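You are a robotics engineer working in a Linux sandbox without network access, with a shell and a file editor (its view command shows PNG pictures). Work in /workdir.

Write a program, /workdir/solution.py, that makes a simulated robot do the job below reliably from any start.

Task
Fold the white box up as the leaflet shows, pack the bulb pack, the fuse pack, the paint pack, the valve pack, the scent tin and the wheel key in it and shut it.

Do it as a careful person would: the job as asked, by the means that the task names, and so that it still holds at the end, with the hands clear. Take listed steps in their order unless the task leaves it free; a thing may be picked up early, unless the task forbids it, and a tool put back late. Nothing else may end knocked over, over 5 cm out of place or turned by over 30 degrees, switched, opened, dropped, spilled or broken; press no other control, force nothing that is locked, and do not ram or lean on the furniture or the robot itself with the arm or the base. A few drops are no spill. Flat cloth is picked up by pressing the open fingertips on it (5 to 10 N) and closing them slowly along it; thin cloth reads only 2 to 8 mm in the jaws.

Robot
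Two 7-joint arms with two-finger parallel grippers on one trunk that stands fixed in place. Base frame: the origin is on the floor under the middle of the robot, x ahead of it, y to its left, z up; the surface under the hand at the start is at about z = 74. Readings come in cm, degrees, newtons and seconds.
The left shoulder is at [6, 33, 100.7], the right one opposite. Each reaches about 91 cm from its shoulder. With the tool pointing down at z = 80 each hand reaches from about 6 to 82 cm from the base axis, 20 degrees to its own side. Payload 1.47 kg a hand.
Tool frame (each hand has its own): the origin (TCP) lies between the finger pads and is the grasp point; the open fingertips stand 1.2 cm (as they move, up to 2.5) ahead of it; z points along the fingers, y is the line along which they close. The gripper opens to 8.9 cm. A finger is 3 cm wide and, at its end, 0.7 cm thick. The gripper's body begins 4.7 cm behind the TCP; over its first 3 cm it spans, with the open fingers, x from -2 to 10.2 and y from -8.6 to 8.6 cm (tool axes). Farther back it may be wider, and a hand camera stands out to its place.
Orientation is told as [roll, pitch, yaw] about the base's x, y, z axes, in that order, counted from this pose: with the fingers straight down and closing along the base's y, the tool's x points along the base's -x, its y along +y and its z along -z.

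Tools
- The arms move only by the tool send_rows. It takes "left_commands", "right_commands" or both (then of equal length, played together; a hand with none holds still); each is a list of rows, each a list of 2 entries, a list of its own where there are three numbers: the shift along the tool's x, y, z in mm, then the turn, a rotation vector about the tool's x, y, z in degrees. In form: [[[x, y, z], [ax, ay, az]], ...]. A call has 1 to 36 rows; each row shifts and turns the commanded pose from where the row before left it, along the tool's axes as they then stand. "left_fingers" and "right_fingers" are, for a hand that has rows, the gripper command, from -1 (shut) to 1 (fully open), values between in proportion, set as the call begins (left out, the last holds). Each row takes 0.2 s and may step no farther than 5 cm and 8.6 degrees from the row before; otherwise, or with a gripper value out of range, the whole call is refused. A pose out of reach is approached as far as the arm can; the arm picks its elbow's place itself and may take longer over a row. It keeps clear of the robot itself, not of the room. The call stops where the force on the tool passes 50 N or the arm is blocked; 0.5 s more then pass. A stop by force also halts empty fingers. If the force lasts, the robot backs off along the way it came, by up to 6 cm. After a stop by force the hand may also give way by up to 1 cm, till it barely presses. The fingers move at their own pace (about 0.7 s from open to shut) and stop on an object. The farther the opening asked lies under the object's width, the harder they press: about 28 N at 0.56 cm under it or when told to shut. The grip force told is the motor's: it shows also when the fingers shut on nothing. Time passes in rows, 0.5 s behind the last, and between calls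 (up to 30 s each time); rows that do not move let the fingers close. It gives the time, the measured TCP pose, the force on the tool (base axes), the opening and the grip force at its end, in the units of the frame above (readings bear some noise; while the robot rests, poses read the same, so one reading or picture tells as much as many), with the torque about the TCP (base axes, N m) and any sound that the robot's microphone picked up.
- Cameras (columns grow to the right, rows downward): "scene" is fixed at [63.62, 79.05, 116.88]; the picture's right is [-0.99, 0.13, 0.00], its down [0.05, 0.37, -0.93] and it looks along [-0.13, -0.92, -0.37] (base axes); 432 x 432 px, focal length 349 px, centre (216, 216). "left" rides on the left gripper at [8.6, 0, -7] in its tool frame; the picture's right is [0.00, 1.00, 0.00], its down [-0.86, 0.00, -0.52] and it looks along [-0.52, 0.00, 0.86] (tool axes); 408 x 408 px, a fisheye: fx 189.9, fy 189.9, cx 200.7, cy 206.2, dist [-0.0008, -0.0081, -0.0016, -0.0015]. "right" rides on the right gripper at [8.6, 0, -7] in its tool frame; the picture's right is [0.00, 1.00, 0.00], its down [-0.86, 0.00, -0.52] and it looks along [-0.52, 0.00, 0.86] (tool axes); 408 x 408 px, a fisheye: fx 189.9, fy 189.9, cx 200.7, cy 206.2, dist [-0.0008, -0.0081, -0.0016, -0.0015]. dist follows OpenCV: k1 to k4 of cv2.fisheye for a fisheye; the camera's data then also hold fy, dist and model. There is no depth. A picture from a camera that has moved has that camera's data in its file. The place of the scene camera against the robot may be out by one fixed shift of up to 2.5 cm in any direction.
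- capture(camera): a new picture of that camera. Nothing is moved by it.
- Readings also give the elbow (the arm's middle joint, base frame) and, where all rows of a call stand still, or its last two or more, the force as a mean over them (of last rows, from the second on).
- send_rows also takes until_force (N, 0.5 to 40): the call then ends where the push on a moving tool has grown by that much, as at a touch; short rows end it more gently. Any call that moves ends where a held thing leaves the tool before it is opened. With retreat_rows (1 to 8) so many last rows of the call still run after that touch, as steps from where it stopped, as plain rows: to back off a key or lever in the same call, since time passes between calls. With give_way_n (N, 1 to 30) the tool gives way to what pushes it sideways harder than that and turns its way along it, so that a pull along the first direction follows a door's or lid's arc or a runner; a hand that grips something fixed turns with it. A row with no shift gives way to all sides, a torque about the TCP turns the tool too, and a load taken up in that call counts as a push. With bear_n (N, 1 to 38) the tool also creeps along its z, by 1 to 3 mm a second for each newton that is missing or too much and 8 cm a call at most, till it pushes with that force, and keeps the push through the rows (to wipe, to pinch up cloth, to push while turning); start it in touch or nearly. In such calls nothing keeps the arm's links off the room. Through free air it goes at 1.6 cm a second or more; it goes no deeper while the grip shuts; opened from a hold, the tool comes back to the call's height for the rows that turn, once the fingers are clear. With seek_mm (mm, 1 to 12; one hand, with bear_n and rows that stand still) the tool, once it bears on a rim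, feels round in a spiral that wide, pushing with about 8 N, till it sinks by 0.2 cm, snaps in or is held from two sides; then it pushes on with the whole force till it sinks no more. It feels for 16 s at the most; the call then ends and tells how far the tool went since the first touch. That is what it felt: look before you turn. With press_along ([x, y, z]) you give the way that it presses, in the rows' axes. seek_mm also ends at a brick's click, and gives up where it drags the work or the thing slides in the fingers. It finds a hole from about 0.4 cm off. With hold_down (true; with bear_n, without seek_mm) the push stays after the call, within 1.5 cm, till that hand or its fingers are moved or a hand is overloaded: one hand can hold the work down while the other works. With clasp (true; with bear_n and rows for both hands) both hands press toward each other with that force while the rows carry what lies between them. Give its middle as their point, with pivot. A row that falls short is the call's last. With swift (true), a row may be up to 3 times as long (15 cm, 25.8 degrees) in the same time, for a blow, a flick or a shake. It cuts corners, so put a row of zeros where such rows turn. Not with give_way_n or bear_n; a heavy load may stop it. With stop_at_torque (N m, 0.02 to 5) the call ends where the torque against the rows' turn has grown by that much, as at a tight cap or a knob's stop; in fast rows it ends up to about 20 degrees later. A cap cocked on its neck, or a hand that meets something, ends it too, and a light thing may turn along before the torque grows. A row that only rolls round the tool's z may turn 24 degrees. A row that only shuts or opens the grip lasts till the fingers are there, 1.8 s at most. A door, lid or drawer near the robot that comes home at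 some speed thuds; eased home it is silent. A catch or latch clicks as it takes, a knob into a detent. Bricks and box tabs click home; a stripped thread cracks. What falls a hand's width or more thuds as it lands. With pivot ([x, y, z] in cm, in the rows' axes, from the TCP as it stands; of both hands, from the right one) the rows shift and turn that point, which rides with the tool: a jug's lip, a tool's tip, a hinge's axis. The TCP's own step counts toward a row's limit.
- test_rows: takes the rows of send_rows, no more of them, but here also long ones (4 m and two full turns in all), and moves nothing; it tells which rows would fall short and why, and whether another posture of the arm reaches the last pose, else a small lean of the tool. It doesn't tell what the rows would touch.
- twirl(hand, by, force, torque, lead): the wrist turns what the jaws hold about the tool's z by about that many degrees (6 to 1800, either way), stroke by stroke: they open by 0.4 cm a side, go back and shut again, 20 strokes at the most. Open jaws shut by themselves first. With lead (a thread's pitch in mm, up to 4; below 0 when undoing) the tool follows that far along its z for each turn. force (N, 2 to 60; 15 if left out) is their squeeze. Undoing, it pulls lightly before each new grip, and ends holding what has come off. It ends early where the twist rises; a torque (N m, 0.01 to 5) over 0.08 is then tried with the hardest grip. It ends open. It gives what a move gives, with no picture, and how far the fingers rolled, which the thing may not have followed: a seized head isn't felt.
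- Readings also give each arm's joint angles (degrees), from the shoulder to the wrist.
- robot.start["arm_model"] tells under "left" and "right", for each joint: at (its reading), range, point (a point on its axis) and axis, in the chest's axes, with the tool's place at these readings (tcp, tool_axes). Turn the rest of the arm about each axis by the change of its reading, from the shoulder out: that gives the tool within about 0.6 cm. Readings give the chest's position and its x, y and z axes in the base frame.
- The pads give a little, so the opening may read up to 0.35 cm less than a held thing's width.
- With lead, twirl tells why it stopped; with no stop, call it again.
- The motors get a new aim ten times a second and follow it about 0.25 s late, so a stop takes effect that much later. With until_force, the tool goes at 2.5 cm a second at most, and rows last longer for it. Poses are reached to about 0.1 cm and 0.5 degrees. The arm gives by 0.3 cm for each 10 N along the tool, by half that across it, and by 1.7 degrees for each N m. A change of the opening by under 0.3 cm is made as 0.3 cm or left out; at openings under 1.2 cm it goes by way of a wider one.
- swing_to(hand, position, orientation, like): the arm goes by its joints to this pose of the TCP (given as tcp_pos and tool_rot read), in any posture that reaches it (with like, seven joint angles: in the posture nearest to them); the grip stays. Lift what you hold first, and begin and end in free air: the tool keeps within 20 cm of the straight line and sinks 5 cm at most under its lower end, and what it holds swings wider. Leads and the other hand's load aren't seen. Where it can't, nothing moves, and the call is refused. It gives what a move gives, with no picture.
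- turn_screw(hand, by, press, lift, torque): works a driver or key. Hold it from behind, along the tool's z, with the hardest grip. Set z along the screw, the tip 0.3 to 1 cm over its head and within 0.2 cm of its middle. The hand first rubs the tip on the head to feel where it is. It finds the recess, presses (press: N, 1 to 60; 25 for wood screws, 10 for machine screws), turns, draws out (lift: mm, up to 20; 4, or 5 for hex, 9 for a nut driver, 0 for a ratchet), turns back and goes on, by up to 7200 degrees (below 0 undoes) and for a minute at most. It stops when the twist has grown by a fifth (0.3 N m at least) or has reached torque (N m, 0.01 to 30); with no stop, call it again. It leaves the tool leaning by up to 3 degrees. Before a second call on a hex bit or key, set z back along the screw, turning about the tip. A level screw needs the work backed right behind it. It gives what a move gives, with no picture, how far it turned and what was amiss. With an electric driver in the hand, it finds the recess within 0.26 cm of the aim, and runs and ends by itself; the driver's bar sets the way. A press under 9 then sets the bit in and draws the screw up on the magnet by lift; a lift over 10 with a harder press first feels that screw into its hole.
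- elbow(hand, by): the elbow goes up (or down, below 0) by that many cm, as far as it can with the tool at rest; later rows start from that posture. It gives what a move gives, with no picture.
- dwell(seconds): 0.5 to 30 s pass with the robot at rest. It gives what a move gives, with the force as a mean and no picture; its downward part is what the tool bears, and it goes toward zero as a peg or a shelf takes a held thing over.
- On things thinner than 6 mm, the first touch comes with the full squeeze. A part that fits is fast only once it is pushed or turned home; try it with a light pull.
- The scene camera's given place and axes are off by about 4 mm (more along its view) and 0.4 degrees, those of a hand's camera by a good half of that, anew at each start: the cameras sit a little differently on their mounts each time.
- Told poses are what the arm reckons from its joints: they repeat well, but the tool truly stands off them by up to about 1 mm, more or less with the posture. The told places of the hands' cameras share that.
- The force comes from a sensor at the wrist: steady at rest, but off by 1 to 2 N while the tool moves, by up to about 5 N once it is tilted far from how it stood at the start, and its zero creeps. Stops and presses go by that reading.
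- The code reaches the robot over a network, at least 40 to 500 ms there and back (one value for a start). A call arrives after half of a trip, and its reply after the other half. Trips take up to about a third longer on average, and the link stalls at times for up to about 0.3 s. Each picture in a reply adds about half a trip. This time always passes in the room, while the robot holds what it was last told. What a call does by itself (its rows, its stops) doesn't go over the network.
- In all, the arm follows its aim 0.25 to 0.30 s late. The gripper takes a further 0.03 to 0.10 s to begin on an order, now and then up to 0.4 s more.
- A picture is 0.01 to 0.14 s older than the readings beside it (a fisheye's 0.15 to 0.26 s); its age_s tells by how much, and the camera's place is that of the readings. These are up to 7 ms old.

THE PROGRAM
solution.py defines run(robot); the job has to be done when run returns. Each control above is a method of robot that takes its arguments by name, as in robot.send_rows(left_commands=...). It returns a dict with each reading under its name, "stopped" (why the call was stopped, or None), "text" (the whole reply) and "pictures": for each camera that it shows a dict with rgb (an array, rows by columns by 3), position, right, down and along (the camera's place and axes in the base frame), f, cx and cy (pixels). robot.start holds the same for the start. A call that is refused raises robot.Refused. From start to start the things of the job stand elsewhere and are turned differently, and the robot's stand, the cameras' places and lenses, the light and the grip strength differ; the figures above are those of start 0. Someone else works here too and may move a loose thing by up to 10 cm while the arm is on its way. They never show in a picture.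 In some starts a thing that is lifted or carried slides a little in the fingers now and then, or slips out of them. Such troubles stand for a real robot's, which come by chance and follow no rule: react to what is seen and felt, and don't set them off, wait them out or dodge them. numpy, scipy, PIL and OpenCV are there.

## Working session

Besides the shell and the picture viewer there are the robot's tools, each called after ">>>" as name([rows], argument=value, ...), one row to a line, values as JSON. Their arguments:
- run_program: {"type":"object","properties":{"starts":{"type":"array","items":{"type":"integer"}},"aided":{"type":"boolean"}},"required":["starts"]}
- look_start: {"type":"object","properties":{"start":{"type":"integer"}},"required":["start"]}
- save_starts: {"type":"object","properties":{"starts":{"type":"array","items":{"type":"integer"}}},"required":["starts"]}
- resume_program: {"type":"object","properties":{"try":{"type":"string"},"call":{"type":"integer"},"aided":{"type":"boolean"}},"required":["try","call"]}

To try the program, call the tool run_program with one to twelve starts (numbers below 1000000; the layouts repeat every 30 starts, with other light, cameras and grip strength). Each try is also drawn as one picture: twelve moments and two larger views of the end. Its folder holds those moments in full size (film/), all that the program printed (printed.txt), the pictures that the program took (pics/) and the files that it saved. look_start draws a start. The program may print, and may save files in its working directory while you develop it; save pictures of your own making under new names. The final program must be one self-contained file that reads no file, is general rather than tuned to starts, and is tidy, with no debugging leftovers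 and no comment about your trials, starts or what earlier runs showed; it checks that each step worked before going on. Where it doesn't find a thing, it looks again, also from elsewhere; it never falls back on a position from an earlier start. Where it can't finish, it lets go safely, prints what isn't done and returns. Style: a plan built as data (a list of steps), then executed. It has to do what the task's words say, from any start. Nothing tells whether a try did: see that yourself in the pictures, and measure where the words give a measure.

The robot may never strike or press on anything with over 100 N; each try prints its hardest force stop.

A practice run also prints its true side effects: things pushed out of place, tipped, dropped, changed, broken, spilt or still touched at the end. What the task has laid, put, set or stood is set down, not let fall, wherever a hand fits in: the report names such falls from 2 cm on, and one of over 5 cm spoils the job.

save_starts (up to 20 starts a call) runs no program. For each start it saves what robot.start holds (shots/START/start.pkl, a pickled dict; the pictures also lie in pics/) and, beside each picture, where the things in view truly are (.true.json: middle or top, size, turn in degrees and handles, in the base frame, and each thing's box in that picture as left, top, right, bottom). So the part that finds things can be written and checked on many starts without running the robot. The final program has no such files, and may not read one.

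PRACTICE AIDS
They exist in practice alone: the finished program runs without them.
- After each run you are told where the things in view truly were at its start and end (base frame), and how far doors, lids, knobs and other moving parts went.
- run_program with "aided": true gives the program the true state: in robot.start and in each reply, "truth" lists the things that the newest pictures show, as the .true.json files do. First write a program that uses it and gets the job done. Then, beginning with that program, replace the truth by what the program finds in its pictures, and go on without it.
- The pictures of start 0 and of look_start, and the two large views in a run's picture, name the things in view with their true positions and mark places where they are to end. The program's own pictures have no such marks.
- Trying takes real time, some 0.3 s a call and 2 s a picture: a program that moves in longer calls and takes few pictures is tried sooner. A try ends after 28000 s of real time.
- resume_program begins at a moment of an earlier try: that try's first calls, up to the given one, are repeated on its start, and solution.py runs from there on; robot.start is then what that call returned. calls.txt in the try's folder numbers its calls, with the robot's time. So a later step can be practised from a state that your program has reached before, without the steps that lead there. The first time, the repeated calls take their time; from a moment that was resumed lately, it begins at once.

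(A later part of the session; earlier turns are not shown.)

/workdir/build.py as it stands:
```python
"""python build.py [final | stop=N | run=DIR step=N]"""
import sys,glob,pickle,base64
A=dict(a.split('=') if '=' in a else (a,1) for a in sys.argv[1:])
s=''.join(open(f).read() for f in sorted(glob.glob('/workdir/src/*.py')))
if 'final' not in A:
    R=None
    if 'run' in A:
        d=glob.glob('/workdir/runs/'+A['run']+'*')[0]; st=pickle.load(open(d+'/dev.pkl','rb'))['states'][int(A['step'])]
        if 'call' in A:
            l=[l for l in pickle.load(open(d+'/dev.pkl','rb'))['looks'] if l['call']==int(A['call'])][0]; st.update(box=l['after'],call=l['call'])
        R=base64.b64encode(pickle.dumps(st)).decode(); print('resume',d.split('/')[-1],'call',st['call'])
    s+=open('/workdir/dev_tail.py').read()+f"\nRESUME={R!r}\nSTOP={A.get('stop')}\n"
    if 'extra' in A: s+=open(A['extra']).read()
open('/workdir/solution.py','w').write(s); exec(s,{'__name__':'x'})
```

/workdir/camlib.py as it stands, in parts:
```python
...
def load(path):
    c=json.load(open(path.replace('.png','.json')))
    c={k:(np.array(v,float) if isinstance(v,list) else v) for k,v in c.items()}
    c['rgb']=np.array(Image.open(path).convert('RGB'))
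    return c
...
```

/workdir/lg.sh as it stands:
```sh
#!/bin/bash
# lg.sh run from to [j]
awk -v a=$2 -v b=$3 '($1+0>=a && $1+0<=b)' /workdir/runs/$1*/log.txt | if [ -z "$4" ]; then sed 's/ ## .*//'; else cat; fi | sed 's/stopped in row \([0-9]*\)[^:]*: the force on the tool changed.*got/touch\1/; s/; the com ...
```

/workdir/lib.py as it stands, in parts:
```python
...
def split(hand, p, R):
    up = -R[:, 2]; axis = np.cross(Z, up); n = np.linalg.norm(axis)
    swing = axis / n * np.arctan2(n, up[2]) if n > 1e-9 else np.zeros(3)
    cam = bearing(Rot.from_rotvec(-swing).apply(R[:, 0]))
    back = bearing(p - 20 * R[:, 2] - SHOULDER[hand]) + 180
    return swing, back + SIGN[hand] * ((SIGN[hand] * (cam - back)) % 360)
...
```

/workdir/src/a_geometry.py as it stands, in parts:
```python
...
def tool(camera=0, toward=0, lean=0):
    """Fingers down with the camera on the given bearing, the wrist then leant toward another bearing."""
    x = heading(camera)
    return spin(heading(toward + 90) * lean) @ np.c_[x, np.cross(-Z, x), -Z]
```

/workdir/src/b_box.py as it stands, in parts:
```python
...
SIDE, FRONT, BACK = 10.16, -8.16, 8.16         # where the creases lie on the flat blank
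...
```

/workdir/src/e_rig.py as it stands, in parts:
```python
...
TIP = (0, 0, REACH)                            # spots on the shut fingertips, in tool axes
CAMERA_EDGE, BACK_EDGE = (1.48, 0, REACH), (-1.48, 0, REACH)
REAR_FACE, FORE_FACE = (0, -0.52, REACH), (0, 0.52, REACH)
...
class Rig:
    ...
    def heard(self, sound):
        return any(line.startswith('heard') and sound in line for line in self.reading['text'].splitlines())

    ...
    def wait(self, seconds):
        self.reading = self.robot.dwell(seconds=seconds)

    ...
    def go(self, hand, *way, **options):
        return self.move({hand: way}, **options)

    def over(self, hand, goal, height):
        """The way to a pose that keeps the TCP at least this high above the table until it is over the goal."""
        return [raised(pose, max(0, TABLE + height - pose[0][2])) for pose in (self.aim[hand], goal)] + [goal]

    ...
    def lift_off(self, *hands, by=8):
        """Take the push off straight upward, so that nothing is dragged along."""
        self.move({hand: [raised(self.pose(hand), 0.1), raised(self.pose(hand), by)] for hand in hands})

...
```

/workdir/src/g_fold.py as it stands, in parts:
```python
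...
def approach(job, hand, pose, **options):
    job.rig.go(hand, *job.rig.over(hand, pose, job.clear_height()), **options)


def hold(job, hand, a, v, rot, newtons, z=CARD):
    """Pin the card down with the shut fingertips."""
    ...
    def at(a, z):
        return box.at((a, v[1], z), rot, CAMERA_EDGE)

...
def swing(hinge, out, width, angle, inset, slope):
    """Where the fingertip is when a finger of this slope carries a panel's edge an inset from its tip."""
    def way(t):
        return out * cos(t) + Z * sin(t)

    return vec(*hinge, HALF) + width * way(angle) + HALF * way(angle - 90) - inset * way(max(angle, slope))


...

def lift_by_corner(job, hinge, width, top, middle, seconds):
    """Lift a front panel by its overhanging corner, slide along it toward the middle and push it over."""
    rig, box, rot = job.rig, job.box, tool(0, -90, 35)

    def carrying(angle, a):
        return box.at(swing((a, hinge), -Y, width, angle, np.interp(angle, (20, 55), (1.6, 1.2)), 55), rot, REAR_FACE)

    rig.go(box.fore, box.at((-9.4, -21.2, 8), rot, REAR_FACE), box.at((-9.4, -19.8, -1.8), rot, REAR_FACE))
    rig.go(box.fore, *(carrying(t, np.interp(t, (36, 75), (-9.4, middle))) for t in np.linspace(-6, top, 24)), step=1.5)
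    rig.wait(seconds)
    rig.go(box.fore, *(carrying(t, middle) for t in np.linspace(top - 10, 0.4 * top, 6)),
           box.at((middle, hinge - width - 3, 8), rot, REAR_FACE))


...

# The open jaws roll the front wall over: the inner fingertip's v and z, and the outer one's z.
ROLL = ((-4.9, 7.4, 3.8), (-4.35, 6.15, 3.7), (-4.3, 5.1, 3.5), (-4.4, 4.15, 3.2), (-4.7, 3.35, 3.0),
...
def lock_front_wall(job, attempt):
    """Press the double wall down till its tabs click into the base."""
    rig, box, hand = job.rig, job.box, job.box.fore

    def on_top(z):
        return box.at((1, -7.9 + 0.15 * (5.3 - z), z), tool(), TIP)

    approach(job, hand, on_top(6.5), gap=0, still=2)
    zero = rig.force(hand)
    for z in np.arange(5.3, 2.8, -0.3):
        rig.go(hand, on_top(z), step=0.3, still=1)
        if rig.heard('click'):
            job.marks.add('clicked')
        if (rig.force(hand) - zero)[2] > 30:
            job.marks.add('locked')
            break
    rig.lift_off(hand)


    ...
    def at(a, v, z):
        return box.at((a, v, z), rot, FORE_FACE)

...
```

View /workdir/tmp/m.png

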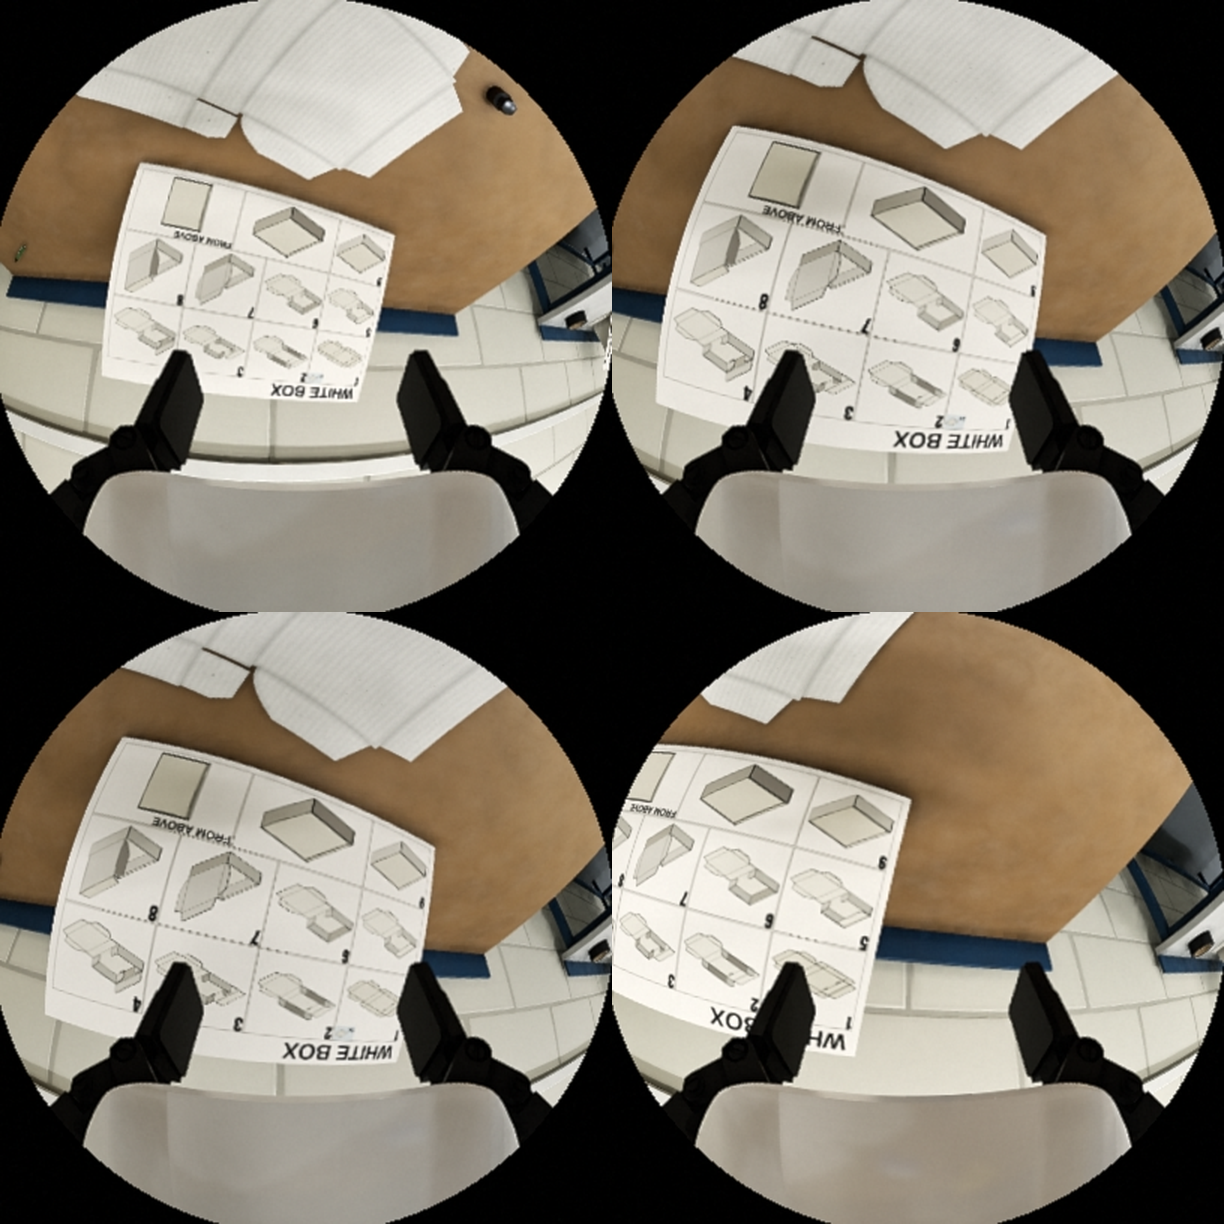

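```bash
cd /workdir; grep -n '^\[' runs/052_start35/notes.txt | cut -c1-170; W=200 ./lg.sh 052_start35 373 392
```

```text
1:[0 c13 t26] find the box and the (18.2 -8.7 126.4) 
3:[1 c46 t104] make room for the fo (18.2 -8.7 126.4) 
4:[1 c61 t134] make room for the fo (18.2 -8.7 126.4) 
5:[2 c75 t168] lay the blank along  ag0.88 (9.9 -8.7 101.9) 
6:[2 c88 t198] lay the blank along  ag0.91 (8.7 -8.8 96.9) 
7:[2 c100 t226] lay the blank along  ag0.91 (7.2 -8.8 93.8) 
8:[2 c113 t254] lay the blank along  ag0.89 (6.5 -9.1 90.8) 
9:[2 c121 t272] true up the cameras (6.5 -9.2 90.9) 
10:[3 c133 t298] lay the blank along  ag0.92 (6.0 -8.8 90.2) 
11:[3 c145 t336] start the far side ag0.88 (6.1 -8.9 90.2) fS=20
12:[3 c162 t394] fold the far side up ag0.82 (6.1 -8.8 90.2) fS=82
13:[4 c178 t450] fold the near side u ag0.80 (6.2 -8.8 90.1) ERR[0.27 0.06] 0.1 tilt0 nS=84/84
14:[5 c193 t499] turn the back ears i ag0.83 (6.1 -8.9 90.0) fS=78 fBE=82 nS=79/80 nBE=80
15:[6 c209 t545] turn the front ears  ag0.81 (6.1 -8.9 89.9) fFE=78/80 nFE=77/79
16:[7 c222 t586] crease the top of th ag0.82 (6.4 -8.6 88.3) ERR[0.23 0.15] 0.3 tilt0 WT=53/57
17:[8 c235 t615] lay the blank along  ag0.82 (5.9 -9.1 89.8) 
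20:[8 c247 t643] raise the front wall ag0.82 (6.0 -9.0 89.2) FW=4/0
21:[8 c260 t691] raise the front wall ag0.84 (5.9 -8.8 88.5) ERR[0.25 0.12] -0.5 tilt0 FW=52/51 WT=54/52
22:[9 c285 t745] roll the front wall  ag0.78 (6.0 -8.0 88.4) FW=90/90 WT=90/77 IW=90/102 fS=90 fFE=90/90 nS=90 nFE=90/90
24:[10 c296 t767] lock the front wall ag0.67 (6.1 -7.9 88.5) WT=90/89 IW=90/90 fS=90/89 nS=90/89 nBE=79/82
25:[11 c309 t794] lay the blank along  ag0.66 (6.0 -9.2 90.0) 
26:[11 c321 t830] start the far wing ag0.66 (6.0 -9.3 89.8) fW=18
27:[11 c338 t882] fold the far wing in ag0.66 (6.0 -9.4 90.0) fW=90
28:[12 c358 t939] fold the near wing i ag0.62 (6.0 -9.5 89.9) nW=89
29:[13 c373 t979] fold the flap in ag0.63 (6.3 -9.8 90.9) FL=53
30:[14 c387 t1021] start the back wall ag0.68 (8.5 -10.1 69.5) fW=87
31:[14 c400 t1050] lay the blank along  ag0.65 (5.9 -8.9 84.4) fW=91
32:[14 c412 t1075] lay the blank along  ag0.62 (6.3 -9.0 88.6) 
33:[14 c425 t1102] lay the blank along  ag0.64 (5.9 -9.0 90.0) 
34:[14 c439 t1142] start the back wall ag0.59 (6.0 -8.9 89.8) BW=23/23 FL=54/55 nBE=82/82
35:[14 c451 t1181] raise the back wall ag0.66 (5.9 -8.9 89.7) BW=42 nBE=85/85 nW=85/90
36:[15 c460 t1202] pull the box onto th ag0.68 (11.6 -9.0 89.6) fBE=85
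37:[16 c477 t1247] pack the bulb pack ag0.71 (11.6 -9.0 89.6) fW=90/89 in:b
38:[17 c492 t1282] pack the fuse pack ag0.71 (11.6 -9.0 89.6)  in:b,f
39:[18 c509 t1326] pack the paint pack ag0.72 (11.6 -9.0 89.6)  in:b,f,p
40:[19 c525 t1371] pack the valve pack ag0.75 (11.6 -9.0 89.6)  in:b,f,p,v
41:[20 c540 t1414] pack the scent tin ag0.74 (11.7 -9.0 89.5)  in:b,f,p,v,s
42:[21 c574 t1489] pack the wheel key ag0.80 (11.7 -9.0 89.5)  in:b,f,p,v,s,w
43:[22 c598 t1552] shut the lid ag0.90 (11.7 -8.9 89.3) BW=87 LID=95/95 FL=49/85 in:b,f,p,v,s,w
373 capture {'camera': 'left'}
374 t=985 l* p[24.57, 12.03, 87.08] F[-0.1, 0.5, -2.1] g0.0/22.4 | r p[36.89, -11.53, 90.99] F[0.1, -0.7, 0.0] g0.0/21.8 
375 t=988 l p[24.6, 12.04, 87.1] F[0.2, 0.2, -2.0] g0.0/22.5 | r* p[41.7, -7.34, 83.01] F[-0.8, -0.8, 0.2] g0.0/21.8 
376 t=992 l p[24.59, 12.04, 87.1] F[0.3, 0.3, -2.1] g0.0/22.7 | r* p[41.67, -7.31, 76.69] F[-0.3, -1.4, 1.6] g0.0/21.6 touch2
377 t=994 l p[24.56, 12.04, 87.11] F[0.1, 0.2, -2.1] g0.0/22.5 | r* p[41.56, -7.33, 76.55] F[-3.7, -1.9, 26.9] g0.0/21.6 
378 t=996 l* p[31.14, 5.22, 72.87] F[0.2, 0.3, -2.1] g0.0/22.2 | r p[41.56, -7.33, 76.55] F[-3.9, -2.1, 27.1] g0.0/21.9 
379 t=1001 l* p[31.19, 2.95, 79.16] F[-0.1, -0.1, -1.9] g0.0/22.7 | r p[41.57, -7.33, 76.55] F[-3.2, -2.0, 26.5] g0.0/21.1 
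380 t=1007 l p[31.2, 2.98, 79.14] F[0.0, -0.2, -2.1] g0.0/23.1 | r p[41.58, -7.33, 76.55] F[-3.1, -1.6, 26.5] g0.0/21.3 
381 t=1010 l* p[22.54, 10.0, 93.11] F[0.1, -0.3, -1.9] g0.0/23.0 | r p[41.59, -7.32, 76.55] F[-3.0, -1.8, 26.4] g0.0/21.4 
382 t=1012 l p[22.59, 9.97, 93.11] F[0.2, -0.3, -1.6] g0.0/22.4 | r* p[41.52, -7.29, 84.49] F[-1.0, 0.0, 0.2] g0.0/21.7 
383 t=1015 l* p[37.62, 17.17, 100.07] F[-0.4, -0.2, -0.5] g0.0/22.4 | r* p[37.1, -11.86, 90.95] F[0.1, -0.9, 0.2] g0.0/21.6 
384 capture {'camera': 'right'}
385 capture {'camera': 'left'}
386 t=1018 l* p[37.58, 17.13, 105.16] F[0.2, 0.1, -0.3] g0.0/22.5 | r p[37.11, -11.87, 90.95] F[0.0, -0.8, 0.0] g0.0/22.2 
387 t=1021 l p[46.03, 21.96, 104.97] F[0.0, 0.2, -0.7] g0.0/21.8 | r p[37.11, -11.86, 90.95] F[0.0, -0.7, 0.2] g0.0/21.9 
388 t=1025 l p[46.01, 21.94, 105.0] F[-0.2, 0.1, -0.6] g0.0/22.6 | r* p[43.81, -12.95, 82.91] F[0.1, -0.9, 0.2] g0.0/21.2 
389 t=1029 l p[46.01, 21.94, 105.01] F[-0.3, 0.0, -0.6] g0.0/22.1 | r* p[43.82, -12.92, 76.75] F[0.0, -0.7, 0.0] g0.0/21.5 touch2
390 t=1030 l p[46.0, 21.95, 105.01] F[-0.1, 0.0, -0.8] g0.0/22.8 | r* p[43.81, -12.92, 76.72] F[-0.1, -0.8, 11.1] g0.0/22.2 
391 t=1033 l* p[52.26, 9.51, 83.02] F[0.0, 0.0, -0.6] g0.0/22.0 | r p[43.81, -12.92, 76.72] F[-0.2, -0.9, 11.3] g0.0/22.3 
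392 t=1037 l* p[52.17, 9.55, 76.75] F[-0.9, 0.2, 0.5] g0.0/22.2 | r p[43.78, -12.93, 76.75] F[-0.4, -1.0, 1.3] g0.0/22.6 touch2
```

```bash
cd /workdir; rm -rf tmp/src_bak2; cp -r src tmp/src_bak2; python - <<'EOF'
import re
def sub(f,a,b,n=1):
    s=open(f).read(); assert s.count(a)>=1,(f,a); assert n==0 or s.count(a)==n,(f,a,s.count(a)); open(f,'w').write(s.replace(a,b))
def between(f,a,b,new):
    s=open(f).read(); i=s.index(a); j=s.index(b,i); open(f,'w').write(s[:i]+new+s[j:])
g='src/g_fold.py'
between(g,'def lift_by_corner','# The open jaws roll','''def lift_by_corner(job, pin, rot, spot, hinge, width, inset, top, middle, seconds):
    """Lift a front panel by its overhanging corner, slide along it toward the middle and push it over."""
    rig, box, hand = job.rig, job.box, job.box.fore
    slope = np.degrees(np.arcsin(-rot[2, 2]))

    def carrying(angle, a):
        point = swing((a, hinge), -Y, width, angle, np.interp(angle, (20, 55), (inset + 0.4, inset)), slope)
        return box.at(point, rot, spot)

    approach(job, hand, box.at((-9.4, -22, 12), rot, TIP), gap=0)
    hold(job, box.rear, *pin)
    rig.go(hand, box.at((-9.4, -21.2, 8), rot, spot), box.at((-9.4, -19.8, -1.8), rot, spot))
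    rig.go(hand, *(carrying(t, np.interp(t, (42, 77), (-9.4, middle))) for t in np.linspace(-6, top, 24)), step=1.5)
    rig.wait(seconds)
    rig.go(hand, *(carrying(t, middle) for t in np.linspace(top - 10, 45, 6)),
           box.at((middle, hinge - width - 3, 8), rot, spot))
    rig.lift_off(box.rear)


def crease_wall_top(job, attempt):
    lift_by_corner(job, (1, -10.8, tool(0, 90, 45), 30), tool(0, -90, 35), REAR_FACE,
                   hinge=-13.1, width=5.05, inset=1.2, top=112 + 10 * attempt, middle=-6, seconds=8)


def raise_front_wall(job, attempt):
    """The finger's edge does this, since the raised inner wall would catch on the links behind its face."""
    lift_by_corner(job, (-1, 2, tool(-20, 90, 35), 30), tool(90, -90, 40), CAMERA_EDGE,
                   hinge=FRONT, width=4.95, inset=1.4, top=88, middle=-1, seconds=5 + 8 * attempt)


''')
sub(g,"""        if rig.heard('click'):
            job.marks.add('clicked')
""","")
EOF
python build.py run=052_start35 step=8 call=235 stop=11
```

```text
resume 052_start35 call 235
```

>>> resume_program(try="052_start35", call=235, aided=true)

```text
start 35: the program ran to its end; ended at 735 s after 49 calls; force stops 0; side effects: none; picture: runs/054_start35/film.png
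truly, at the start (base frame, cm): white box middle [54.5, -8.8, 74.1], turned 37.0 degrees; bulb pack middle [44.7, -30.1, 75.7], turned 22.0 degrees; white box inside top [54.4, -8.7, 74.3], turned 37.0 degrees; fuse pack middle [60.0, -41.8, 75.0], turned 37.0 degrees; paint pack middle [57.2, -55.0, 75.3], turned -41.0 degrees; valve pack middle [66.1, 24.3, 75.1], turned 74.0 degrees; scent tin middle [41.2, 27.3, 75.3], turned -169.0 degrees; wheel key middle [52.1, 25.9, 75.8], turned -17.0 degrees; white box lid middle [42.1, 7.7, 74.1], turned to -0.0 degrees (shut 90.0, open 0.0); white box right lid wing middle [51.1, 14.9, 74.1], turned to 0.0 degrees (shut 90.0, open 0.0); white box lid flap middle [36.3, 15.4, 74.1], turned to 0.0 degrees (shut 90.0, open 0.0); white box back wall middle [48.1, -0.3, 74.1], turned to -0.0 degrees (shut 90.0, open 0.0); white box right back ear middle [58.2, 7.1, 74.1], turned to 0.0 degrees (shut 90.0, open 0.0); white box left lid wing middle [32.7, 1.0, 74.1], turned to 0.0 degrees (shut 90.0, open 0.0); white box left side middle [44.4, -16.4, 74.1], turned to 0.0 degrees (shut 90.0, open 0.0); white box left front ear middle [50.9, -24.9, 74.1], turned to -0.0 degrees (shut 90.0, open 0.0)
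truly, at the end (base frame, cm): white box middle [42.5, -8.3, 74.2], turned 0.0 degrees; bulb pack middle [42.2, -42.6, 75.7], turned -15.0 degrees; white box inside top [42.5, -8.1, 74.3], turned 0.0 degrees; fuse pack middle [60.0, -41.8, 75.0], turned 37.0 degrees; paint pack middle [57.2, -55.0, 75.3], turned -41.0 degrees; valve pack middle [66.1, 24.3, 75.1], turned 74.0 degrees; scent tin middle [42.0, 38.7, 75.3], turned -151.0 degrees; wheel key middle [51.9, 36.6, 75.8], turned -8.0 degrees; white box wall top middle [42.5, -16.1, 78.9], turned to 90.6 degrees (shut 90.0, open 0.0); white box left side middle [32.4, -8.3, 76.6], turned to 89.4 degrees (shut 90.0, open 0.0); white box inner wall middle [42.5, -15.8, 76.6], turned to 88.6 degrees (shut 90.0, open 0.0); white box front wall middle [42.5, -16.5, 76.6], turned to 89.4 degrees (shut 90.0, open 0.0); white box left back ear middle [35.0, 0.0, 76.6], turned to 81.6 degrees (shut 90.0, open 0.0); white box right front ear middle [49.8, -16.1, 76.6], turned to 89.6 degrees (shut 90.0, open 0.0); white box right side middle [52.7, -8.3, 76.6], turned to 89.4 degrees (shut 90.0, open 0.0); white box back wall middle [42.6, 2.3, 74.2], turned to -0.0 degrees (shut 90.0, open 0.0)
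truly, parts that move: white box lid turns from 90 (shut) to 0 (open) degrees: -0 at the start, -0 to -0 on the way, 0 at the end; white box right lid wing turns from 90 (shut) to 0 (open) degrees: 0 at the start, 0 to 0 on the way, 0 at the end; white box lid flap turns from 90 (shut) to 0 (open) degrees: 0 at the start, 0 to 0.1 on the way, 0.1 at the end; white box back wall turns from 90 (shut) to 0 (open) degrees: -0 at the start, -0.6 to 0.1 on the way, -0 at the end; white box right back ear turns from 90 (shut) to 0 (open) degrees: 0 at the start, 0 to 83.7 on the way, 83.6 at the end; white box left lid wing turns from 90 (shut) to 0 (open) degrees: 0 at the start, 0 to 0 on the way, 0 at the end; white box left side turns from 90 (shut) to 0 (open) degrees: 0 at the start, 0 to 89.4 on the way, 89.4 at the end; white box left front ear turns from 90 (shut) to 0 (open) degrees: -0 at the start, -0 to 95.3 on the way, 89.6 at the end
ALL DONE t=733 troubles 0
```

```bash
cd /workdir; cat runs/054_start35/notes.txt | cut -c1-200; W=200 ./lg.sh 054_start35 1 14 j | sed 's/ E\[[^]]*\]//g' | cut -c1-260;  W=300 ./lg.sh 054_start35 5 8 j | sed 's/.*## //'
```

```text
[8 c13 t656] raise the front wall ag0.83 (5.9 -9.0 89.9) FW=49/49 WT=54/53 fS=77 fFE=78/80 fBE=83 nS=78/79 nFE=82/79 nBE=80
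[9 c37 t710] roll the front wall  ag0.77 (6.0 -8.5 89.7) FW=90/90 WT=90/78 IW=90/101 fS=90 fFE=90/90 nS=90 nFE=90/90
  !! 40 heard: click, click
[10 c49 t733] lock the front wall ag0.69 (6.3 -8.3 89.7) WT=90/91 IW=90/89 fS=90/89 nS=90/89 nBE=79/82
ALL DONE
1 t=621 l p[37.87, 17.94, 100.0] F[0.2, -0.1, -0.5] g0.0/22.6 | r* p[32.8, -32.64, 87.91] F[-1.1, -1.0, 0.6] g0.0/22.4  ## send_rows lJ[10, -25, 13, 135, 6, 70, 20]  rJ[28, -34, -55, 15
2 t=625 l* p[42.43, -6.45, 83.09] F[-0.1, -0.3, -0.1] g0.0/22.5 | r p[32.81, -32.64, 87.93] F[-1.0, -1.1, 0.4] g0.0/22.9  ## send_rows lJ[23, 17, 20, 128, 61, 23, -33]  rJ[28, -34, -55,
3 t=628 l* p[42.45, -6.46, 76.83] F[0.3, -0.2, 1.8] g0.0/22.2 | r p[32.8, -32.64, 87.93] F[-1.0, -1.1, 0.4] g0.0/22.9 touch2 ## send_rows lJ[21, 27, 24, 125, 70, 16, -46]  rJ[28, -34, -
4 t=630 l* p[42.44, -6.42, 76.64] F[0.6, 0.7, 22.3] g0.0/21.9 | r p[32.79, -32.63, 87.94] F[-0.9, -1.2, 0.4] g0.0/22.9  ## send_rows lJ[20, 28, 25, 125, 73, 16, -49]  rJ[28, -34, -55, 1
5 t=632 l* p[42.44, -6.4, 76.63] F[0.6, -0.7, 26.9] g0.0/21.8 | r p[32.78, -32.63, 87.94] F[-1.0, -1.1, 0.5] g0.0/22.3  ## send_rows lJ[20, 28, 25, 125, 73, 16, -50]  rJ[28, -34, -55, 1
6 t=634 l p[42.44, -6.4, 76.63] F[0.5, -0.6, 27.0] g0.0/22.3 | r* p[32.63, -31.62, 73.17] F[-1.3, -1.2, 0.6] g0.0/22.4  ## send_rows lJ[20, 28, 25, 125, 73, 16, -50]  rJ[89, -26, -117, 
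7 t=641 l p[42.45, -6.38, 76.63] F[0.5, -0.4, 27.2] g0.0/22.3 | r* p[41.12, -20.43, 78.56] F[-3.4, -6.0, -1.6] g0.0/21.9  ## send_rows lJ[20, 28, 25, 125, 73, 16, -50]  rJ[106, -27, -10
8 t=647 l p[42.46, -6.36, 76.63] F[0.4, 0.0, 27.2] g0.0/22.2 | r p[41.15, -20.39, 78.58] F[-2.3, -5.2, -1.2] g0.0/22.2  ## dwell lJ[20, 28, 25, 125, 73, 16, -50]  rJ[106, -27, -105, 151
9 t=650 l p[42.46, -6.36, 76.63] F[0.0, 0.7, 27.8] g0.0/21.9 | r* p[41.16, -27.86, 82.84] F[-0.9, -1.1, 0.4] g0.0/23.2  ## send_rows lJ[20, 28, 25, 125, 73, 16, -50]  rJ[79, -18, -91, 1
10 t=651 l* p[42.31, -6.38, 84.48] F[0.2, 0.2, 0.1] g0.0/22.9 | r p[41.22, -27.87, 82.93] F[-1.1, -1.2, 0.6] g0.0/22.7  ## send_rows lJ[22, 15, 22, 129, 61, 24, -32]  rJ[79, -18, -91, 1
11 t=656 l* p[37.69, 17.89, 99.91] F[0.1, 0.3, -0.4] g0.0/22.2 | r* p[37.79, -21.99, 99.91] F[0.2, -0.9, 0.2] g0.0/22.7  ## send_rows lJ[9, -25, 14, 135, 6, 69, 20]  rJ[22, -27, -2, 137
12 capture {'camera': 'right'}
13 capture {'camera': 'left'}
14 t=664 l p[37.7, 17.89, 99.91] F[0.0, 0.2, -0.1] g0.0/22.0 | r* p[45.13, -25.05, 81.11] F[-1.0, -1.5, 0.6] g4.96/0.0  ## send_rows lJ[9, -25, 14, 135, 6, 69, 20]  rJ[27, 15, -38, 137,
send_rows lJ[20, 28, 25, 125, 73, 16, -50] E[22, 25, 124]  rJ[28, -34, -55, 158, 12, 58, -116] E[-4, -43, 127]
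send_rows lJ[20, 28, 25, 125, 73, 16, -50] E[22, 25, 124]  rJ[89, -26, -117, 159, 25, 30, -139] E[10, -48, 126]
send_rows lJ[20, 28, 25, 125, 73, 16, -50] E[22, 25, 124]  rJ[106, -27, -105, 151, 32, 26, -120] E[15, -46, 126]
dwell lJ[20, 28, 25, 125, 73, 16, -50] E[22, 25, 124]  rJ[106, -27, -105, 151, 32, 26, -120] E[15, -46, 126]
```

```bash
cd /workdir; grep -h 'lay the blank' runs/052*/notes.txt | cut -c1-75 | head -60; for r in 052_start35 052_start33; do W=150 ./lg.sh $r 62 100 | grep -v capture; done | head -50
```

```text
[2 c85 t162] lay the blank along  ag0.82 (6.0 -8.6 445.3) ERR[-0.26  0.09] 
[2 c97 t184] lay the blank along  ag0.85 (6.1 -9.0 449.0) ERR[-0.22  0.15] 
[7 c194 t441] lay the blank along  ag0.77 (6.0 -8.9 450.2) 
[8 c219 t501] lay the blank along  ag0.75 (6.0 -9.0 450.0) 
[12 c311 t696] lay the blank along  ag0.59 (6.0 -9.2 450.0) 
[14 c358 t801] lay the blank along  ag0.57 (6.1 -8.8 450.1) 
[2 c38 t73] lay the blank along  ag0.90 (6.2 -8.8 449.8) 
[2 c49 t111] lay the blank along  ag0.89 (7.1 8.5 265.5) 
[2 c63 t141] lay the blank along  ag0.89 (6.3 9.1 269.6) 
[8 c172 t479] lay the blank along  ag0.70 (5.9 9.0 269.8) 
[14 c307 t823] lay the blank along  ag0.74 (5.9 9.1 270.1) 
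[2 c73 t133] lay the blank along  ag0.81 (7.4 -8.7 94.8) ERR[0.25 0.15] -0.
[2 c88 t158] lay the blank along  ag0.83 (6.7 -9.0 91.3) ERR[0.29 0.18] -0.
[2 c102 t180] lay the blank along  ag0.82 (6.1 -9.0 90.5) ERR[0.29 0.15] -0
[2 c36 t67] lay the blank along  ag0.90 (6.7 -8.7 91.7) 
[2 c49 t89] lay the blank along  ag0.87 (6.1 -9.1 90.2) 
[8 c160 t376] lay the blank along  ag0.80 (5.9 -9.0 89.7) 
[11 c224 t492] lay the blank along  ag0.63 (6.0 -9.2 90.0) fBE=84
[2 c75 t168] lay the blank along  ag0.88 (9.9 -8.7 101.9) 
[2 c88 t198] lay the blank along  ag0.91 (8.7 -8.8 96.9) 
[2 c100 t226] lay the blank along  ag0.91 (7.2 -8.8 93.8) 
[2 c113 t254] lay the blank along  ag0.89 (6.5 -9.1 90.8) 
[3 c133 t298] lay the blank along  ag0.92 (6.0 -8.8 90.2) 
[8 c235 t615] lay the blank along  ag0.82 (5.9 -9.1 89.8) 
[11 c309 t794] lay the blank along  ag0.66 (6.0 -9.2 90.0) 
[14 c400 t1050] lay the blank along  ag0.65 (5.9 -8.9 84.4) fW=91
[14 c412 t1075] lay the blank along  ag0.62 (6.3 -9.0 88.6) 
[14 c425 t1102] lay the blank along  ag0.64 (5.9 -9.0 90.0) 
[2 c47 t86] lay the blank along  ag0.82 (6.7 8.9 268.9) ERR[ 0.16 -0.26] -0
[2 c50 t96] lay the blank along  ag0.82 (7.9 -9.4 94.6) 
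[2 c63 t119] lay the blank along  ag0.84 (6.8 -8.7 91.4) 
[2 c77 t144] lay the blank along  ag0.83 (6.4 -9.1 90.2) 
62 t=137 l p[41.95, 42.03, 101.02] F[-0.4, 0.0, 0.1] g3.67/0.0 | r* p[56.06, -11.03, 83.04] F[-0.2, 0.1, -0.1] g0.0/22.2 
63 t=141 l p[41.95, 42.04, 101.02] F[-0.3, -0.2, -0.1] g3.67/0.1 | r* p[56.09, -10.98, 76.77] F[0.2, 0.0, 0.5] g0.0/21.9 touch2
64 t=143 l p[41.93, 42.04, 101.03] F[-0.3, -0.2, -0.2] g3.67/0.0 | r* p[56.07, -10.98, 76.75] F[-1.3, -0.9, 9.5] g0.0/21.8 
65 t=144 l p[41.93, 42.04, 101.03] F[-0.3, -0.3, -0.2] g3.67/0.1 | r* p[56.06, -10.98, 76.75] F[-0.2, 0.5, 10.4] g0.0/21.5 
66 t=148 l* p[41.97, 8.19, 83.15] F[-0.2, 0.2, 0.1] g0.0/22.6 | r p[56.06, -10.98, 76.75] F[-0.3, 0.5, 10.3] g0.0/21.4 
67 t=152 l* p[41.91, 8.15, 76.75] F[-0.4, 0.3, 1.2] g0.0/22.1 | r p[56.02, -11.03, 76.74] F[-0.6, -0.3, 1.3] g0.0/21.9 touch2
68 t=154 l p[41.91, 8.15, 76.75] F[-0.6, 0.3, 0.6] g0.0/21.8 | r* p[56.05, -11.01, 76.72] F[-0.6, -0.5, 7.6] g0.0/22.0 
69 t=155 l p[41.91, 8.16, 76.75] F[-0.3, -0.2, 0.5] g0.0/21.7 | r* p[56.05, -11.01, 76.72] F[-1.8, -0.2, 12.3] g0.0/22.1 
70 t=156 l* p[41.89, 8.16, 76.72] F[-2.4, 0.5, 11.6] g0.0/21.5 | r p[56.05, -11.01, 76.72] F[-1.4, 0.1, 11.9] g0.0/21.9 
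71 t=164 l* p[42.44, 12.58, 76.73] F[-4.2, 0.8, 13.4] g0.0/21.5 | r* p[40.28, -11.5, 76.74] F[7.0, -1.4, 12.7] g0.0/21.8 
72 t=165 l* p[42.48, 12.64, 84.73] F[0.2, -0.2, 0.0] g0.0/22.9 | r* p[40.31, -11.5, 84.67] F[-0.1, 0.1, -0.2] g0.0/23.0 
73 t=168 l* p[37.7, 17.96, 99.95] F[-0.3, -0.1, -0.1] g0.0/22.3 | r* p[37.72, -22.03, 99.89] F[-0.1, 0.0, -0.2] g0.0/22.8 
76 t=174 l p[37.7, 17.97, 99.95] F[-0.4, -0.1, -0.2] g0.0/22.7 | r* p[46.92, -11.62, 82.89] F[-0.1, 0.0, -0.1] g0.0/22.8 
77 t=178 l p[37.7, 17.98, 99.95] F[-0.1, -0.4, 0.1] g0.0/22.3 | r* p[46.85, -11.63, 76.74] F[-0.3, -0.6, 1.2] g0.0/21.8 touch2
78 t=179 l p[37.69, 17.98, 99.95] F[-0.1, -0.2, 0.1] g0.0/22.5 | r* p[46.88, -11.6, 76.73] F[-0.9, -1.4, 9.2] g0.0/22.3 
79 t=180 l p[37.68, 17.98, 99.96] F[-0.2, -0.3, 0.0] g0.0/21.9 | r* p[46.87, -11.61, 76.72] F[-1.3, -0.5, 12.4] g0.0/22.2 
80 t=183 l* p[41.92, 11.86, 82.92] F[-0.1, 0.1, -0.2] g0.0/22.1 | r p[46.87, -11.61, 76.72] F[-1.4, -0.6, 12.5] g0.0/22.0 
81 t=187 l* p[41.86, 11.91, 76.75] F[-1.0, -0.3, 1.3] g0.0/22.3 | r p[46.87, -11.62, 76.75] F[-0.6, -0.5, 1.4] g0.0/21.9 touch2
82 t=189 l p[41.95, 11.93, 76.76] F[-0.3, -0.4, 0.3] g0.0/22.6 | r* p[46.87, -11.62, 76.72] F[-2.3, -0.5, 11.5] g0.0/22.4 
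83 t=190 l* p[41.95, 11.92, 76.73] F[-1.6, 2.3, 12.3] g0.0/21.9 | r p[46.87, -11.62, 76.72] F[-1.8, -0.4, 11.1] g0.0/21.9 
84 t=194 l* p[42.8, 12.08, 76.71] F[-5.2, 1.7, 14.1] g0.0/21.6 | r* p[41.48, -12.04, 76.73] F[5.1, -0.2, 8.4] g0.0/22.0 
85 t=195 l* p[42.93, 11.99, 84.69] F[-0.5, -0.2, -0.1] g0.0/22.5 | r* p[41.44, -12.04, 84.7] F[-0.2, 0.4, 0.2] g0.0/22.7 
86 t=198 l* p[37.74, 17.87, 99.99] F[-0.5, -0.1, -0.2] g0.0/22.7 | r* p[37.62, -22.0, 99.95] F[-0.2, 0.1, 0.0] g0.0/22.5 
89 t=204 l p[37.75, 17.9, 99.99] F[-0.5, 0.0, -0.2] g0.0/22.6 | r* p[45.36, -11.76, 82.92] F[0.0, 0.2, 0.2] g0.0/23.0 
90 t=208 l p[37.75, 17.9, 99.99] F[-0.6, 0.0, 0.0] g0.0/21.7 | r* p[45.43, -11.78, 76.75] F[0.0, -0.1, 0.7] g0.0/22.1 touch2
91 t=209 l p[37.74, 17.9, 100.0] F[-0.4, 0.1, 0.2] g0.0/22.2 | r* p[45.41, -11.78, 76.72] F[0.2, -1.1, 10.7] g0.0/21.6 
92 t=212 l* p[42.57, 12.0, 82.91] F[-0.2, 0.1, 0.0] g0.0/22.6 | r p[45.41, -11.78, 76.72] F[0.0, -1.2, 11.0] g0.0/22.3 
93 t=216 l* p[42.48, 12.01, 76.74] F[-0.5, 0.1, 1.0] g0.0/22.4 | r p[45.38, -11.78, 76.75] F[-0.5, 0.1, 1.2] g0.0/21.9 touch2
94 t=217 l p[42.57, 12.05, 76.76] F[-0.3, 0.2, 0.2] g0.0/21.9 | r* p[45.41, -11.78, 76.72] F[-2.0, -0.2, 11.5] g0.0/21.8 
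95 t=219 l* p[42.57, 12.05, 76.73] F[-1.2, 0.5, 11.2] g0.0/22.7 | r p[45.41, -11.78, 76.72] F[-1.6, -0.1, 11.3] g0.0/22.0 
96 t=222 l* p[42.17, 11.96, 76.73] F[-0.2, 2.5, 11.5] g0.0/22.3 | r* p[41.68, -12.04, 76.75] F[5.0, -0.5, 9.0] g0.0/21.9 
97 t=223 l* p[42.22, 11.96, 84.75] F[0.0, -0.1, 0.0] g0.0/22.0 | r* p[41.71, -12.07, 84.77] F[-0.1, 0.0, 0.0] g0.0/22.9 
98 t=226 l* p[37.72, 17.98, 99.99] F[-0.3, 0.3, -0.2] g0.0/22.3 | r* p[37.69, -21.99, 100.02] F[0.1, 0.0, 0.0] g0.0/22.4 
62 t=114 l p[60.08, 38.57, 86.49] F[0.1, -0.2, 0.1] g6.17/0.1 | r* p[65.61, -8.45, 76.68] F[0.1, -0.8, 10.2] g0.0/21.7 
63 t=116 l* p[59.36, 14.75, 82.98] F[0.2, -0.1, 0.3] g0.0/22.0 | r p[65.61, -8.45, 76.68] F[0.1, -0.7, 10.1] g0.0/21.6 
64 t=120 l* p[59.3, 14.75, 76.76] F[-0.6, 0.1, 1.1] g0.0/21.8 | r p[65.59, -8.46, 76.71] F[-0.2, -0.5, 1.6] g0.0/22.1 touch2
65 t=121 l p[59.3, 14.75, 76.76] F[-0.3, 0.0, 0.6] g0.0/21.7 | r* p[65.58, -8.46, 76.69] F[-0.6, -0.8, 8.5] g0.0/21.8 
66 t=122 l p[59.3, 14.75, 76.76] F[-0.2, -0.1, 0.5] g0.0/22.2 | r* p[65.58, -8.47, 76.69] F[-0.3, -0.8, 10.8] g0.0/21.5 
67 t=123 l* p[59.3, 14.75, 76.74] F[-2.7, 0.8, 9.5] g0.0/21.8 | r p[65.58, -8.47, 76.69] F[0.1, -0.5, 10.4] g0.0/21.8 
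68 t=124 l* p[59.29, 14.76, 76.73] F[-0.5, 0.7, 11.1] g0.0/22.3 | r p[65.58, -8.47, 76.69] F[0.1, -0.5, 10.4] g0.0/21.3 
69 t=129 l* p[51.21, 11.8, 76.71] F[3.5, 3.2, 11.4] g0.0/21.7 | r* p[50.25, -12.41, 76.7] F[4.6, -0.8, 11.2] g0.0/22.0 
70 t=130 l* p[51.16, 11.84, 84.66] F[0.2, 0.4, 0.0] g0.0/22.2 | r* p[50.23, -12.37, 84.63] F[0.7, -0.4, 0.2] g0.0/23.0 
71 t=133 l* p[47.85, 17.96, 99.96] F[0.2, -0.3, 0.3] g0.0/22.8 | r* p[47.81, -21.89, 100.02] F[0.5, -0.7, 0.1] g0.0/22.1 
74 t=136 l p[47.85, 17.95, 99.96] F[0.1, -0.1, 0.1] g0.0/22.8 | r* p[54.02, -11.63, 82.98] F[0.0, -0.5, 0.3] g0.0/21.9 
75 t=140 l p[47.85, 17.96, 99.95] F[0.2, -0.1, 0.0] g0.0/22.7 | r* p[54.01, -11.7, 76.71] F[-0.1, -0.9, 1.5] g0.0/22.2 touch2
76 t=141 l p[47.84, 17.96, 99.96] F[0.3, 0.0, 0.0] g0.0/22.2 | r* p[54.01, -11.69, 76.7] F[-0.5, -1.1, 8.7] g0.0/21.9 
77 t=142 l p[47.83, 17.96, 99.96] F[0.3, -0.1, 0.0] g0.0/22.5 | r* p[54.0, -11.69, 76.69] F[-0.6, -1.3, 11.7] g0.0/21.6 
78 t=144 l* p[52.07, 12.13, 82.93] F[0.2, -0.2, 0.0] g0.0/22.6 | r p[54.01, -11.69, 76.69] F[-0.7, -1.2, 11.9] g0.0/22.2 
79 t=147 l* p[52.0, 12.14, 76.74] F[0.2, -0.2, 1.0] g0.0/21.7 | r p[54.0, -11.7, 76.72] F[-0.3, -0.6, 2.0] g0.0/22.4 touch2
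80 t=148 l p[52.0, 12.13, 76.74] F[0.6, -0.2, 0.5] g0.0/22.2 | r* p[53.99, -11.7, 76.7] F[-0.6, -1.0, 8.8] g0.0/22.1 
```

```bash
cd /workdir; python - <<'EOF'
import pickle,glob,re,numpy as np
s=pickle.load(open(glob.glob('shots/*/start.pkl')[0],'rb'))
m=s['arm_model']['left']; print([j['range'] for j in m['joints']] if 'joints' in m else m)
R={}
for d in sorted(glob.glob('runs/052*')):
    cur=None
    for l in open(d+'/log.txt'):
        if l.startswith('---'): cur=' '.join(l.split()[2:-1])[:24]
        for m in re.findall(r'J\[([^\]]*)\]',l):
            R.setdefault(cur,[]).append([abs(int(x)) for x in m.split(',')])
for k,v in R.items(): print(f'{str(k):26}',np.max(v,0))
EOF
```

```text
{'at': [37.86, -20.93, -16.18, 128.56, -5.99, 71.79, -155.41], 'range': [[-175.0, 175.0], [-116.0, 118.0], [-175.0, 175.0], [-3.0, 181.0], [-175.0, 175.0], [-95.0, 178.0], [-175.0, 175.0]], 'point': [[6.0, 33.0, 0.0], [6.0, 33.0, 0.0], [-2.27, 39.42, 27.37], [2.35, 37.69, 29.17], [34.46, 23.89, 25.74], [34.46, 23.89, 25.74], [41.36, 20.73, 16.03]], 'axis': [[0.0, 0.0, -1.0], [0.6137, 0.7895, 0.0], [0.2821, -0.2193, -0.934], [0.3839, 0.918, -0.0996], [-0.8634, 0.3951, 0.3138], [0.416, 0.9094, -0.0004], [0.0014, -0.0002, 1.0]], 'slides': [False, False, False, False, False, False, False], 'tcp': [41.33, 20.73, 1.05], 'tool_axes': [[-1.0, 0.0, 0.0014], [0.0, 1.0, 0.0002], [-0.0014, 0.0002, -1.0]]}
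None                       [108  48  98 128  40  95 164]
find the box and the thi   [ 19  35  12 139   6  66  25]
make room for the foldin   [ 26  52  28 169  21  71  98]
lay the blank along the    [ 65  48  34 158  16  76  77]
true up the cameras        [ 82  37  74 144  32  84 118]
start the far side         [ 55  47 129 144  82  73 144]
fold the far side up       [ 45  50  22 144  20  73 126]
fold the near side up      [ 50  37 128 145  86  73 145]
turn the back ears in      [ 40  46  31 157  57  81  45]
turn the front ears in     [ 36  37  22 171  32  70  26]
crease the top of the fr   [ 37  53  43 159  92  70  70]
raise the front wall       [ 47  38  49 161  79  70  70]
roll the front wall over   [137  40 133 141  84  82  60]
lock the front wall        [ 60  25  34 141  18  69  43]
start the far wing         [ 96  43  39 141  69  76 129]
fold the far wing in       [ 73  46  30 141  32  76 105]
fold the near wing in      [ 91  48  50 177 120  87 156]
fold the flap in           [ 66  44  37 162  69  69  68]
start the back wall        [ 94  50  52 176 113  89 158]
raise the back wall        [ 78  36  47 143  84  86  70]
pull the box onto the ta   [ 60  28  38 144  17  69  34]
pack the bulb pack         [159  64 132 160  38  81 139]
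pack the fuse pack         [ 50  56  37 139  31  76 124]
pack the paint pack        [106  68 104 141  54  80 125]
pack the valve pack        [ 54  64  43 147  32  74 113]
pack the scent tin         [ 55  58  43 162  28  74 107]
pack the wheel key         [100  47  68 145  38  77 108]
shut the lid               [ 90  50  77 135  78  82 109]
```

```bash
cd /workdir; python - <<'EOF'
import pickle,glob,re,numpy as np
for d in sorted(glob.glob('runs/052*')+glob.glob('runs/05[01]*')+glob.glob('runs/049*')):
    cur=None
    for l in open(d+'/log.txt'):
        if l.startswith('---'): cur=' '.join(l.split()[2:-1])[:24]
        for h,m in re.findall(r'(\w)J\[([^\]]*)\]',l):
            J=[int(x) for x in m.split(',')]
            if (J[3]>168 or abs(J[0])>130 or abs(J[6])>155) and h+'*' in l: print(d[5:],cur,l.split()[0],h,re.search(h+r'\* p(\[[^\]]*\])',l)[1],J)
EOF
```

```text
050_start14 start the far wing 1 l [20.86, -12.08, 90.53] [175, -41, -91, 118, -45, 68, 104]
050_start14 start the far wing 2 r [49.45, -14.1, 82.93] [148, -22, -123, 125, -26, 45, 43]
050_start14 start the far wing 3 r [49.52, -14.14, 76.73] [155, -31, -131, 125, -38, 39, 50]
050_start14 start the far wing 4 r [49.5, -14.14, 76.69] [155, -31, -131, 126, -38, 39, 51]
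050_start14 start the far wing 5 l [20.73, -11.99, 90.3] [175, -40, -91, 119, -45, 68, 105]
050_start14 start the far wing 6 l [21.06, -12.06, 90.49] [175, -41, -91, 119, -45, 68, 104]
050_start14 start the far wing 7 r [49.43, -14.15, 84.7] [144, -20, -119, 125, -25, 47, 42]
050_start14 start the far wing 8 r [32.93, -19.06, 99.96] [154, 48, -140, 141, 29, 81, -2]
050_start14 start the far wing 13 r [49.37, -14.09, 82.98] [144, -24, -119, 125, -30, 46, 45]
050_start14 start the far wing 14 r [49.39, -14.14, 76.72] [153, -32, -129, 126, -40, 40, 51]
050_start14 start the far wing 15 r [49.39, -14.13, 76.68] [153, -32, -129, 126, -40, 39, 52]
050_start14 start the far wing 19 r [49.38, -14.01, 78.28] [150, -30, -126, 126, -38, 41, 50]
050_start14 fold the far wing in 23 r [54.03, -13.72, 88.37] [138, -27, -114, 117, -20, 50, 33]
050_start14 fold the far wing in 28 r [52.69, -13.73, 77.0] [148, -36, -129, 123, -34, 34, 41]
050_start14 fold the far wing in 29 r [47.82, -13.77, 78.99] [140, -29, -120, 133, -30, 32, 41]
050_start14 fold the far wing in 30 r [47.48, -13.78, 78.8] [140, -28, -120, 134, -30, 31, 41]
050_start14 fold the far wing in 31 r [47.17, -13.79, 78.54] [140, -28, -120, 134, -30, 31, 41]
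050_start14 fold the far wing in 32 r [46.95, -13.79, 78.26] [140, -28, -120, 135, -30, 30, 42]
050_start14 fold the far wing in 33 r [46.69, -13.76, 77.86] [141, -29, -121, 135, -31, 30, 42]
050_start14 fold the far wing in 35 r [51.79, -13.79, 86.39] [135, -26, -112, 123, -22, 45, 35]
050_start14 fold the near wing in 40 r [19.15, -14.79, 85.18] [88, -56, -12, 181, -48, 59, 109]
050_start14 fold the near wing in 45 r [21.34, -14.75, 73.21] [121, -7, -63, 172, -102, 32, 156]
050_start14 fold the near wing in 46 r [26.47, -14.81, 77.69] [104, -29, -61, 173, -97, 45, 129]
050_start14 fold the near wing in 47 r [26.82, -14.79, 77.48] [104, -28, -62, 173, -98, 44, 130]
050_start14 fold the near wing in 48 r [27.06, -14.78, 77.27] [105, -27, -63, 172, -99, 43, 130]
050_start14 fold the near wing in 49 r [27.36, -14.76, 76.9] [106, -25, -65, 172, -101, 41, 132]
050_start14 fold the near wing in 50 r [27.42, -14.77, 76.83] [106, -24, -66, 171, -101, 41, 132]
050_start14 fold the near wing in 52 r [22.65, -14.82, 85.02] [99, -58, -37, 178, -69, 68, 112]
050_start14 fold the flap in 58 r [29.12, -28.75, 85.54] [35, -57, -65, 170, -19, 53, 1]
050_start14 fold the flap in 63 r [29.13, -27.34, 73.79] [72, -38, -107, 171, -22, 19, -10]
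050_start14 fold the flap in 64 r [29.09, -23.16, 78.1] [61, -40, -86, 175, -20, 22, 1]Traceback (most recent call last):
  File "<stdin>", line 4, in <module>
FileNotFoundError: [Errno 2] No such file or directory: 'runs/051_start0/log.txt'
```

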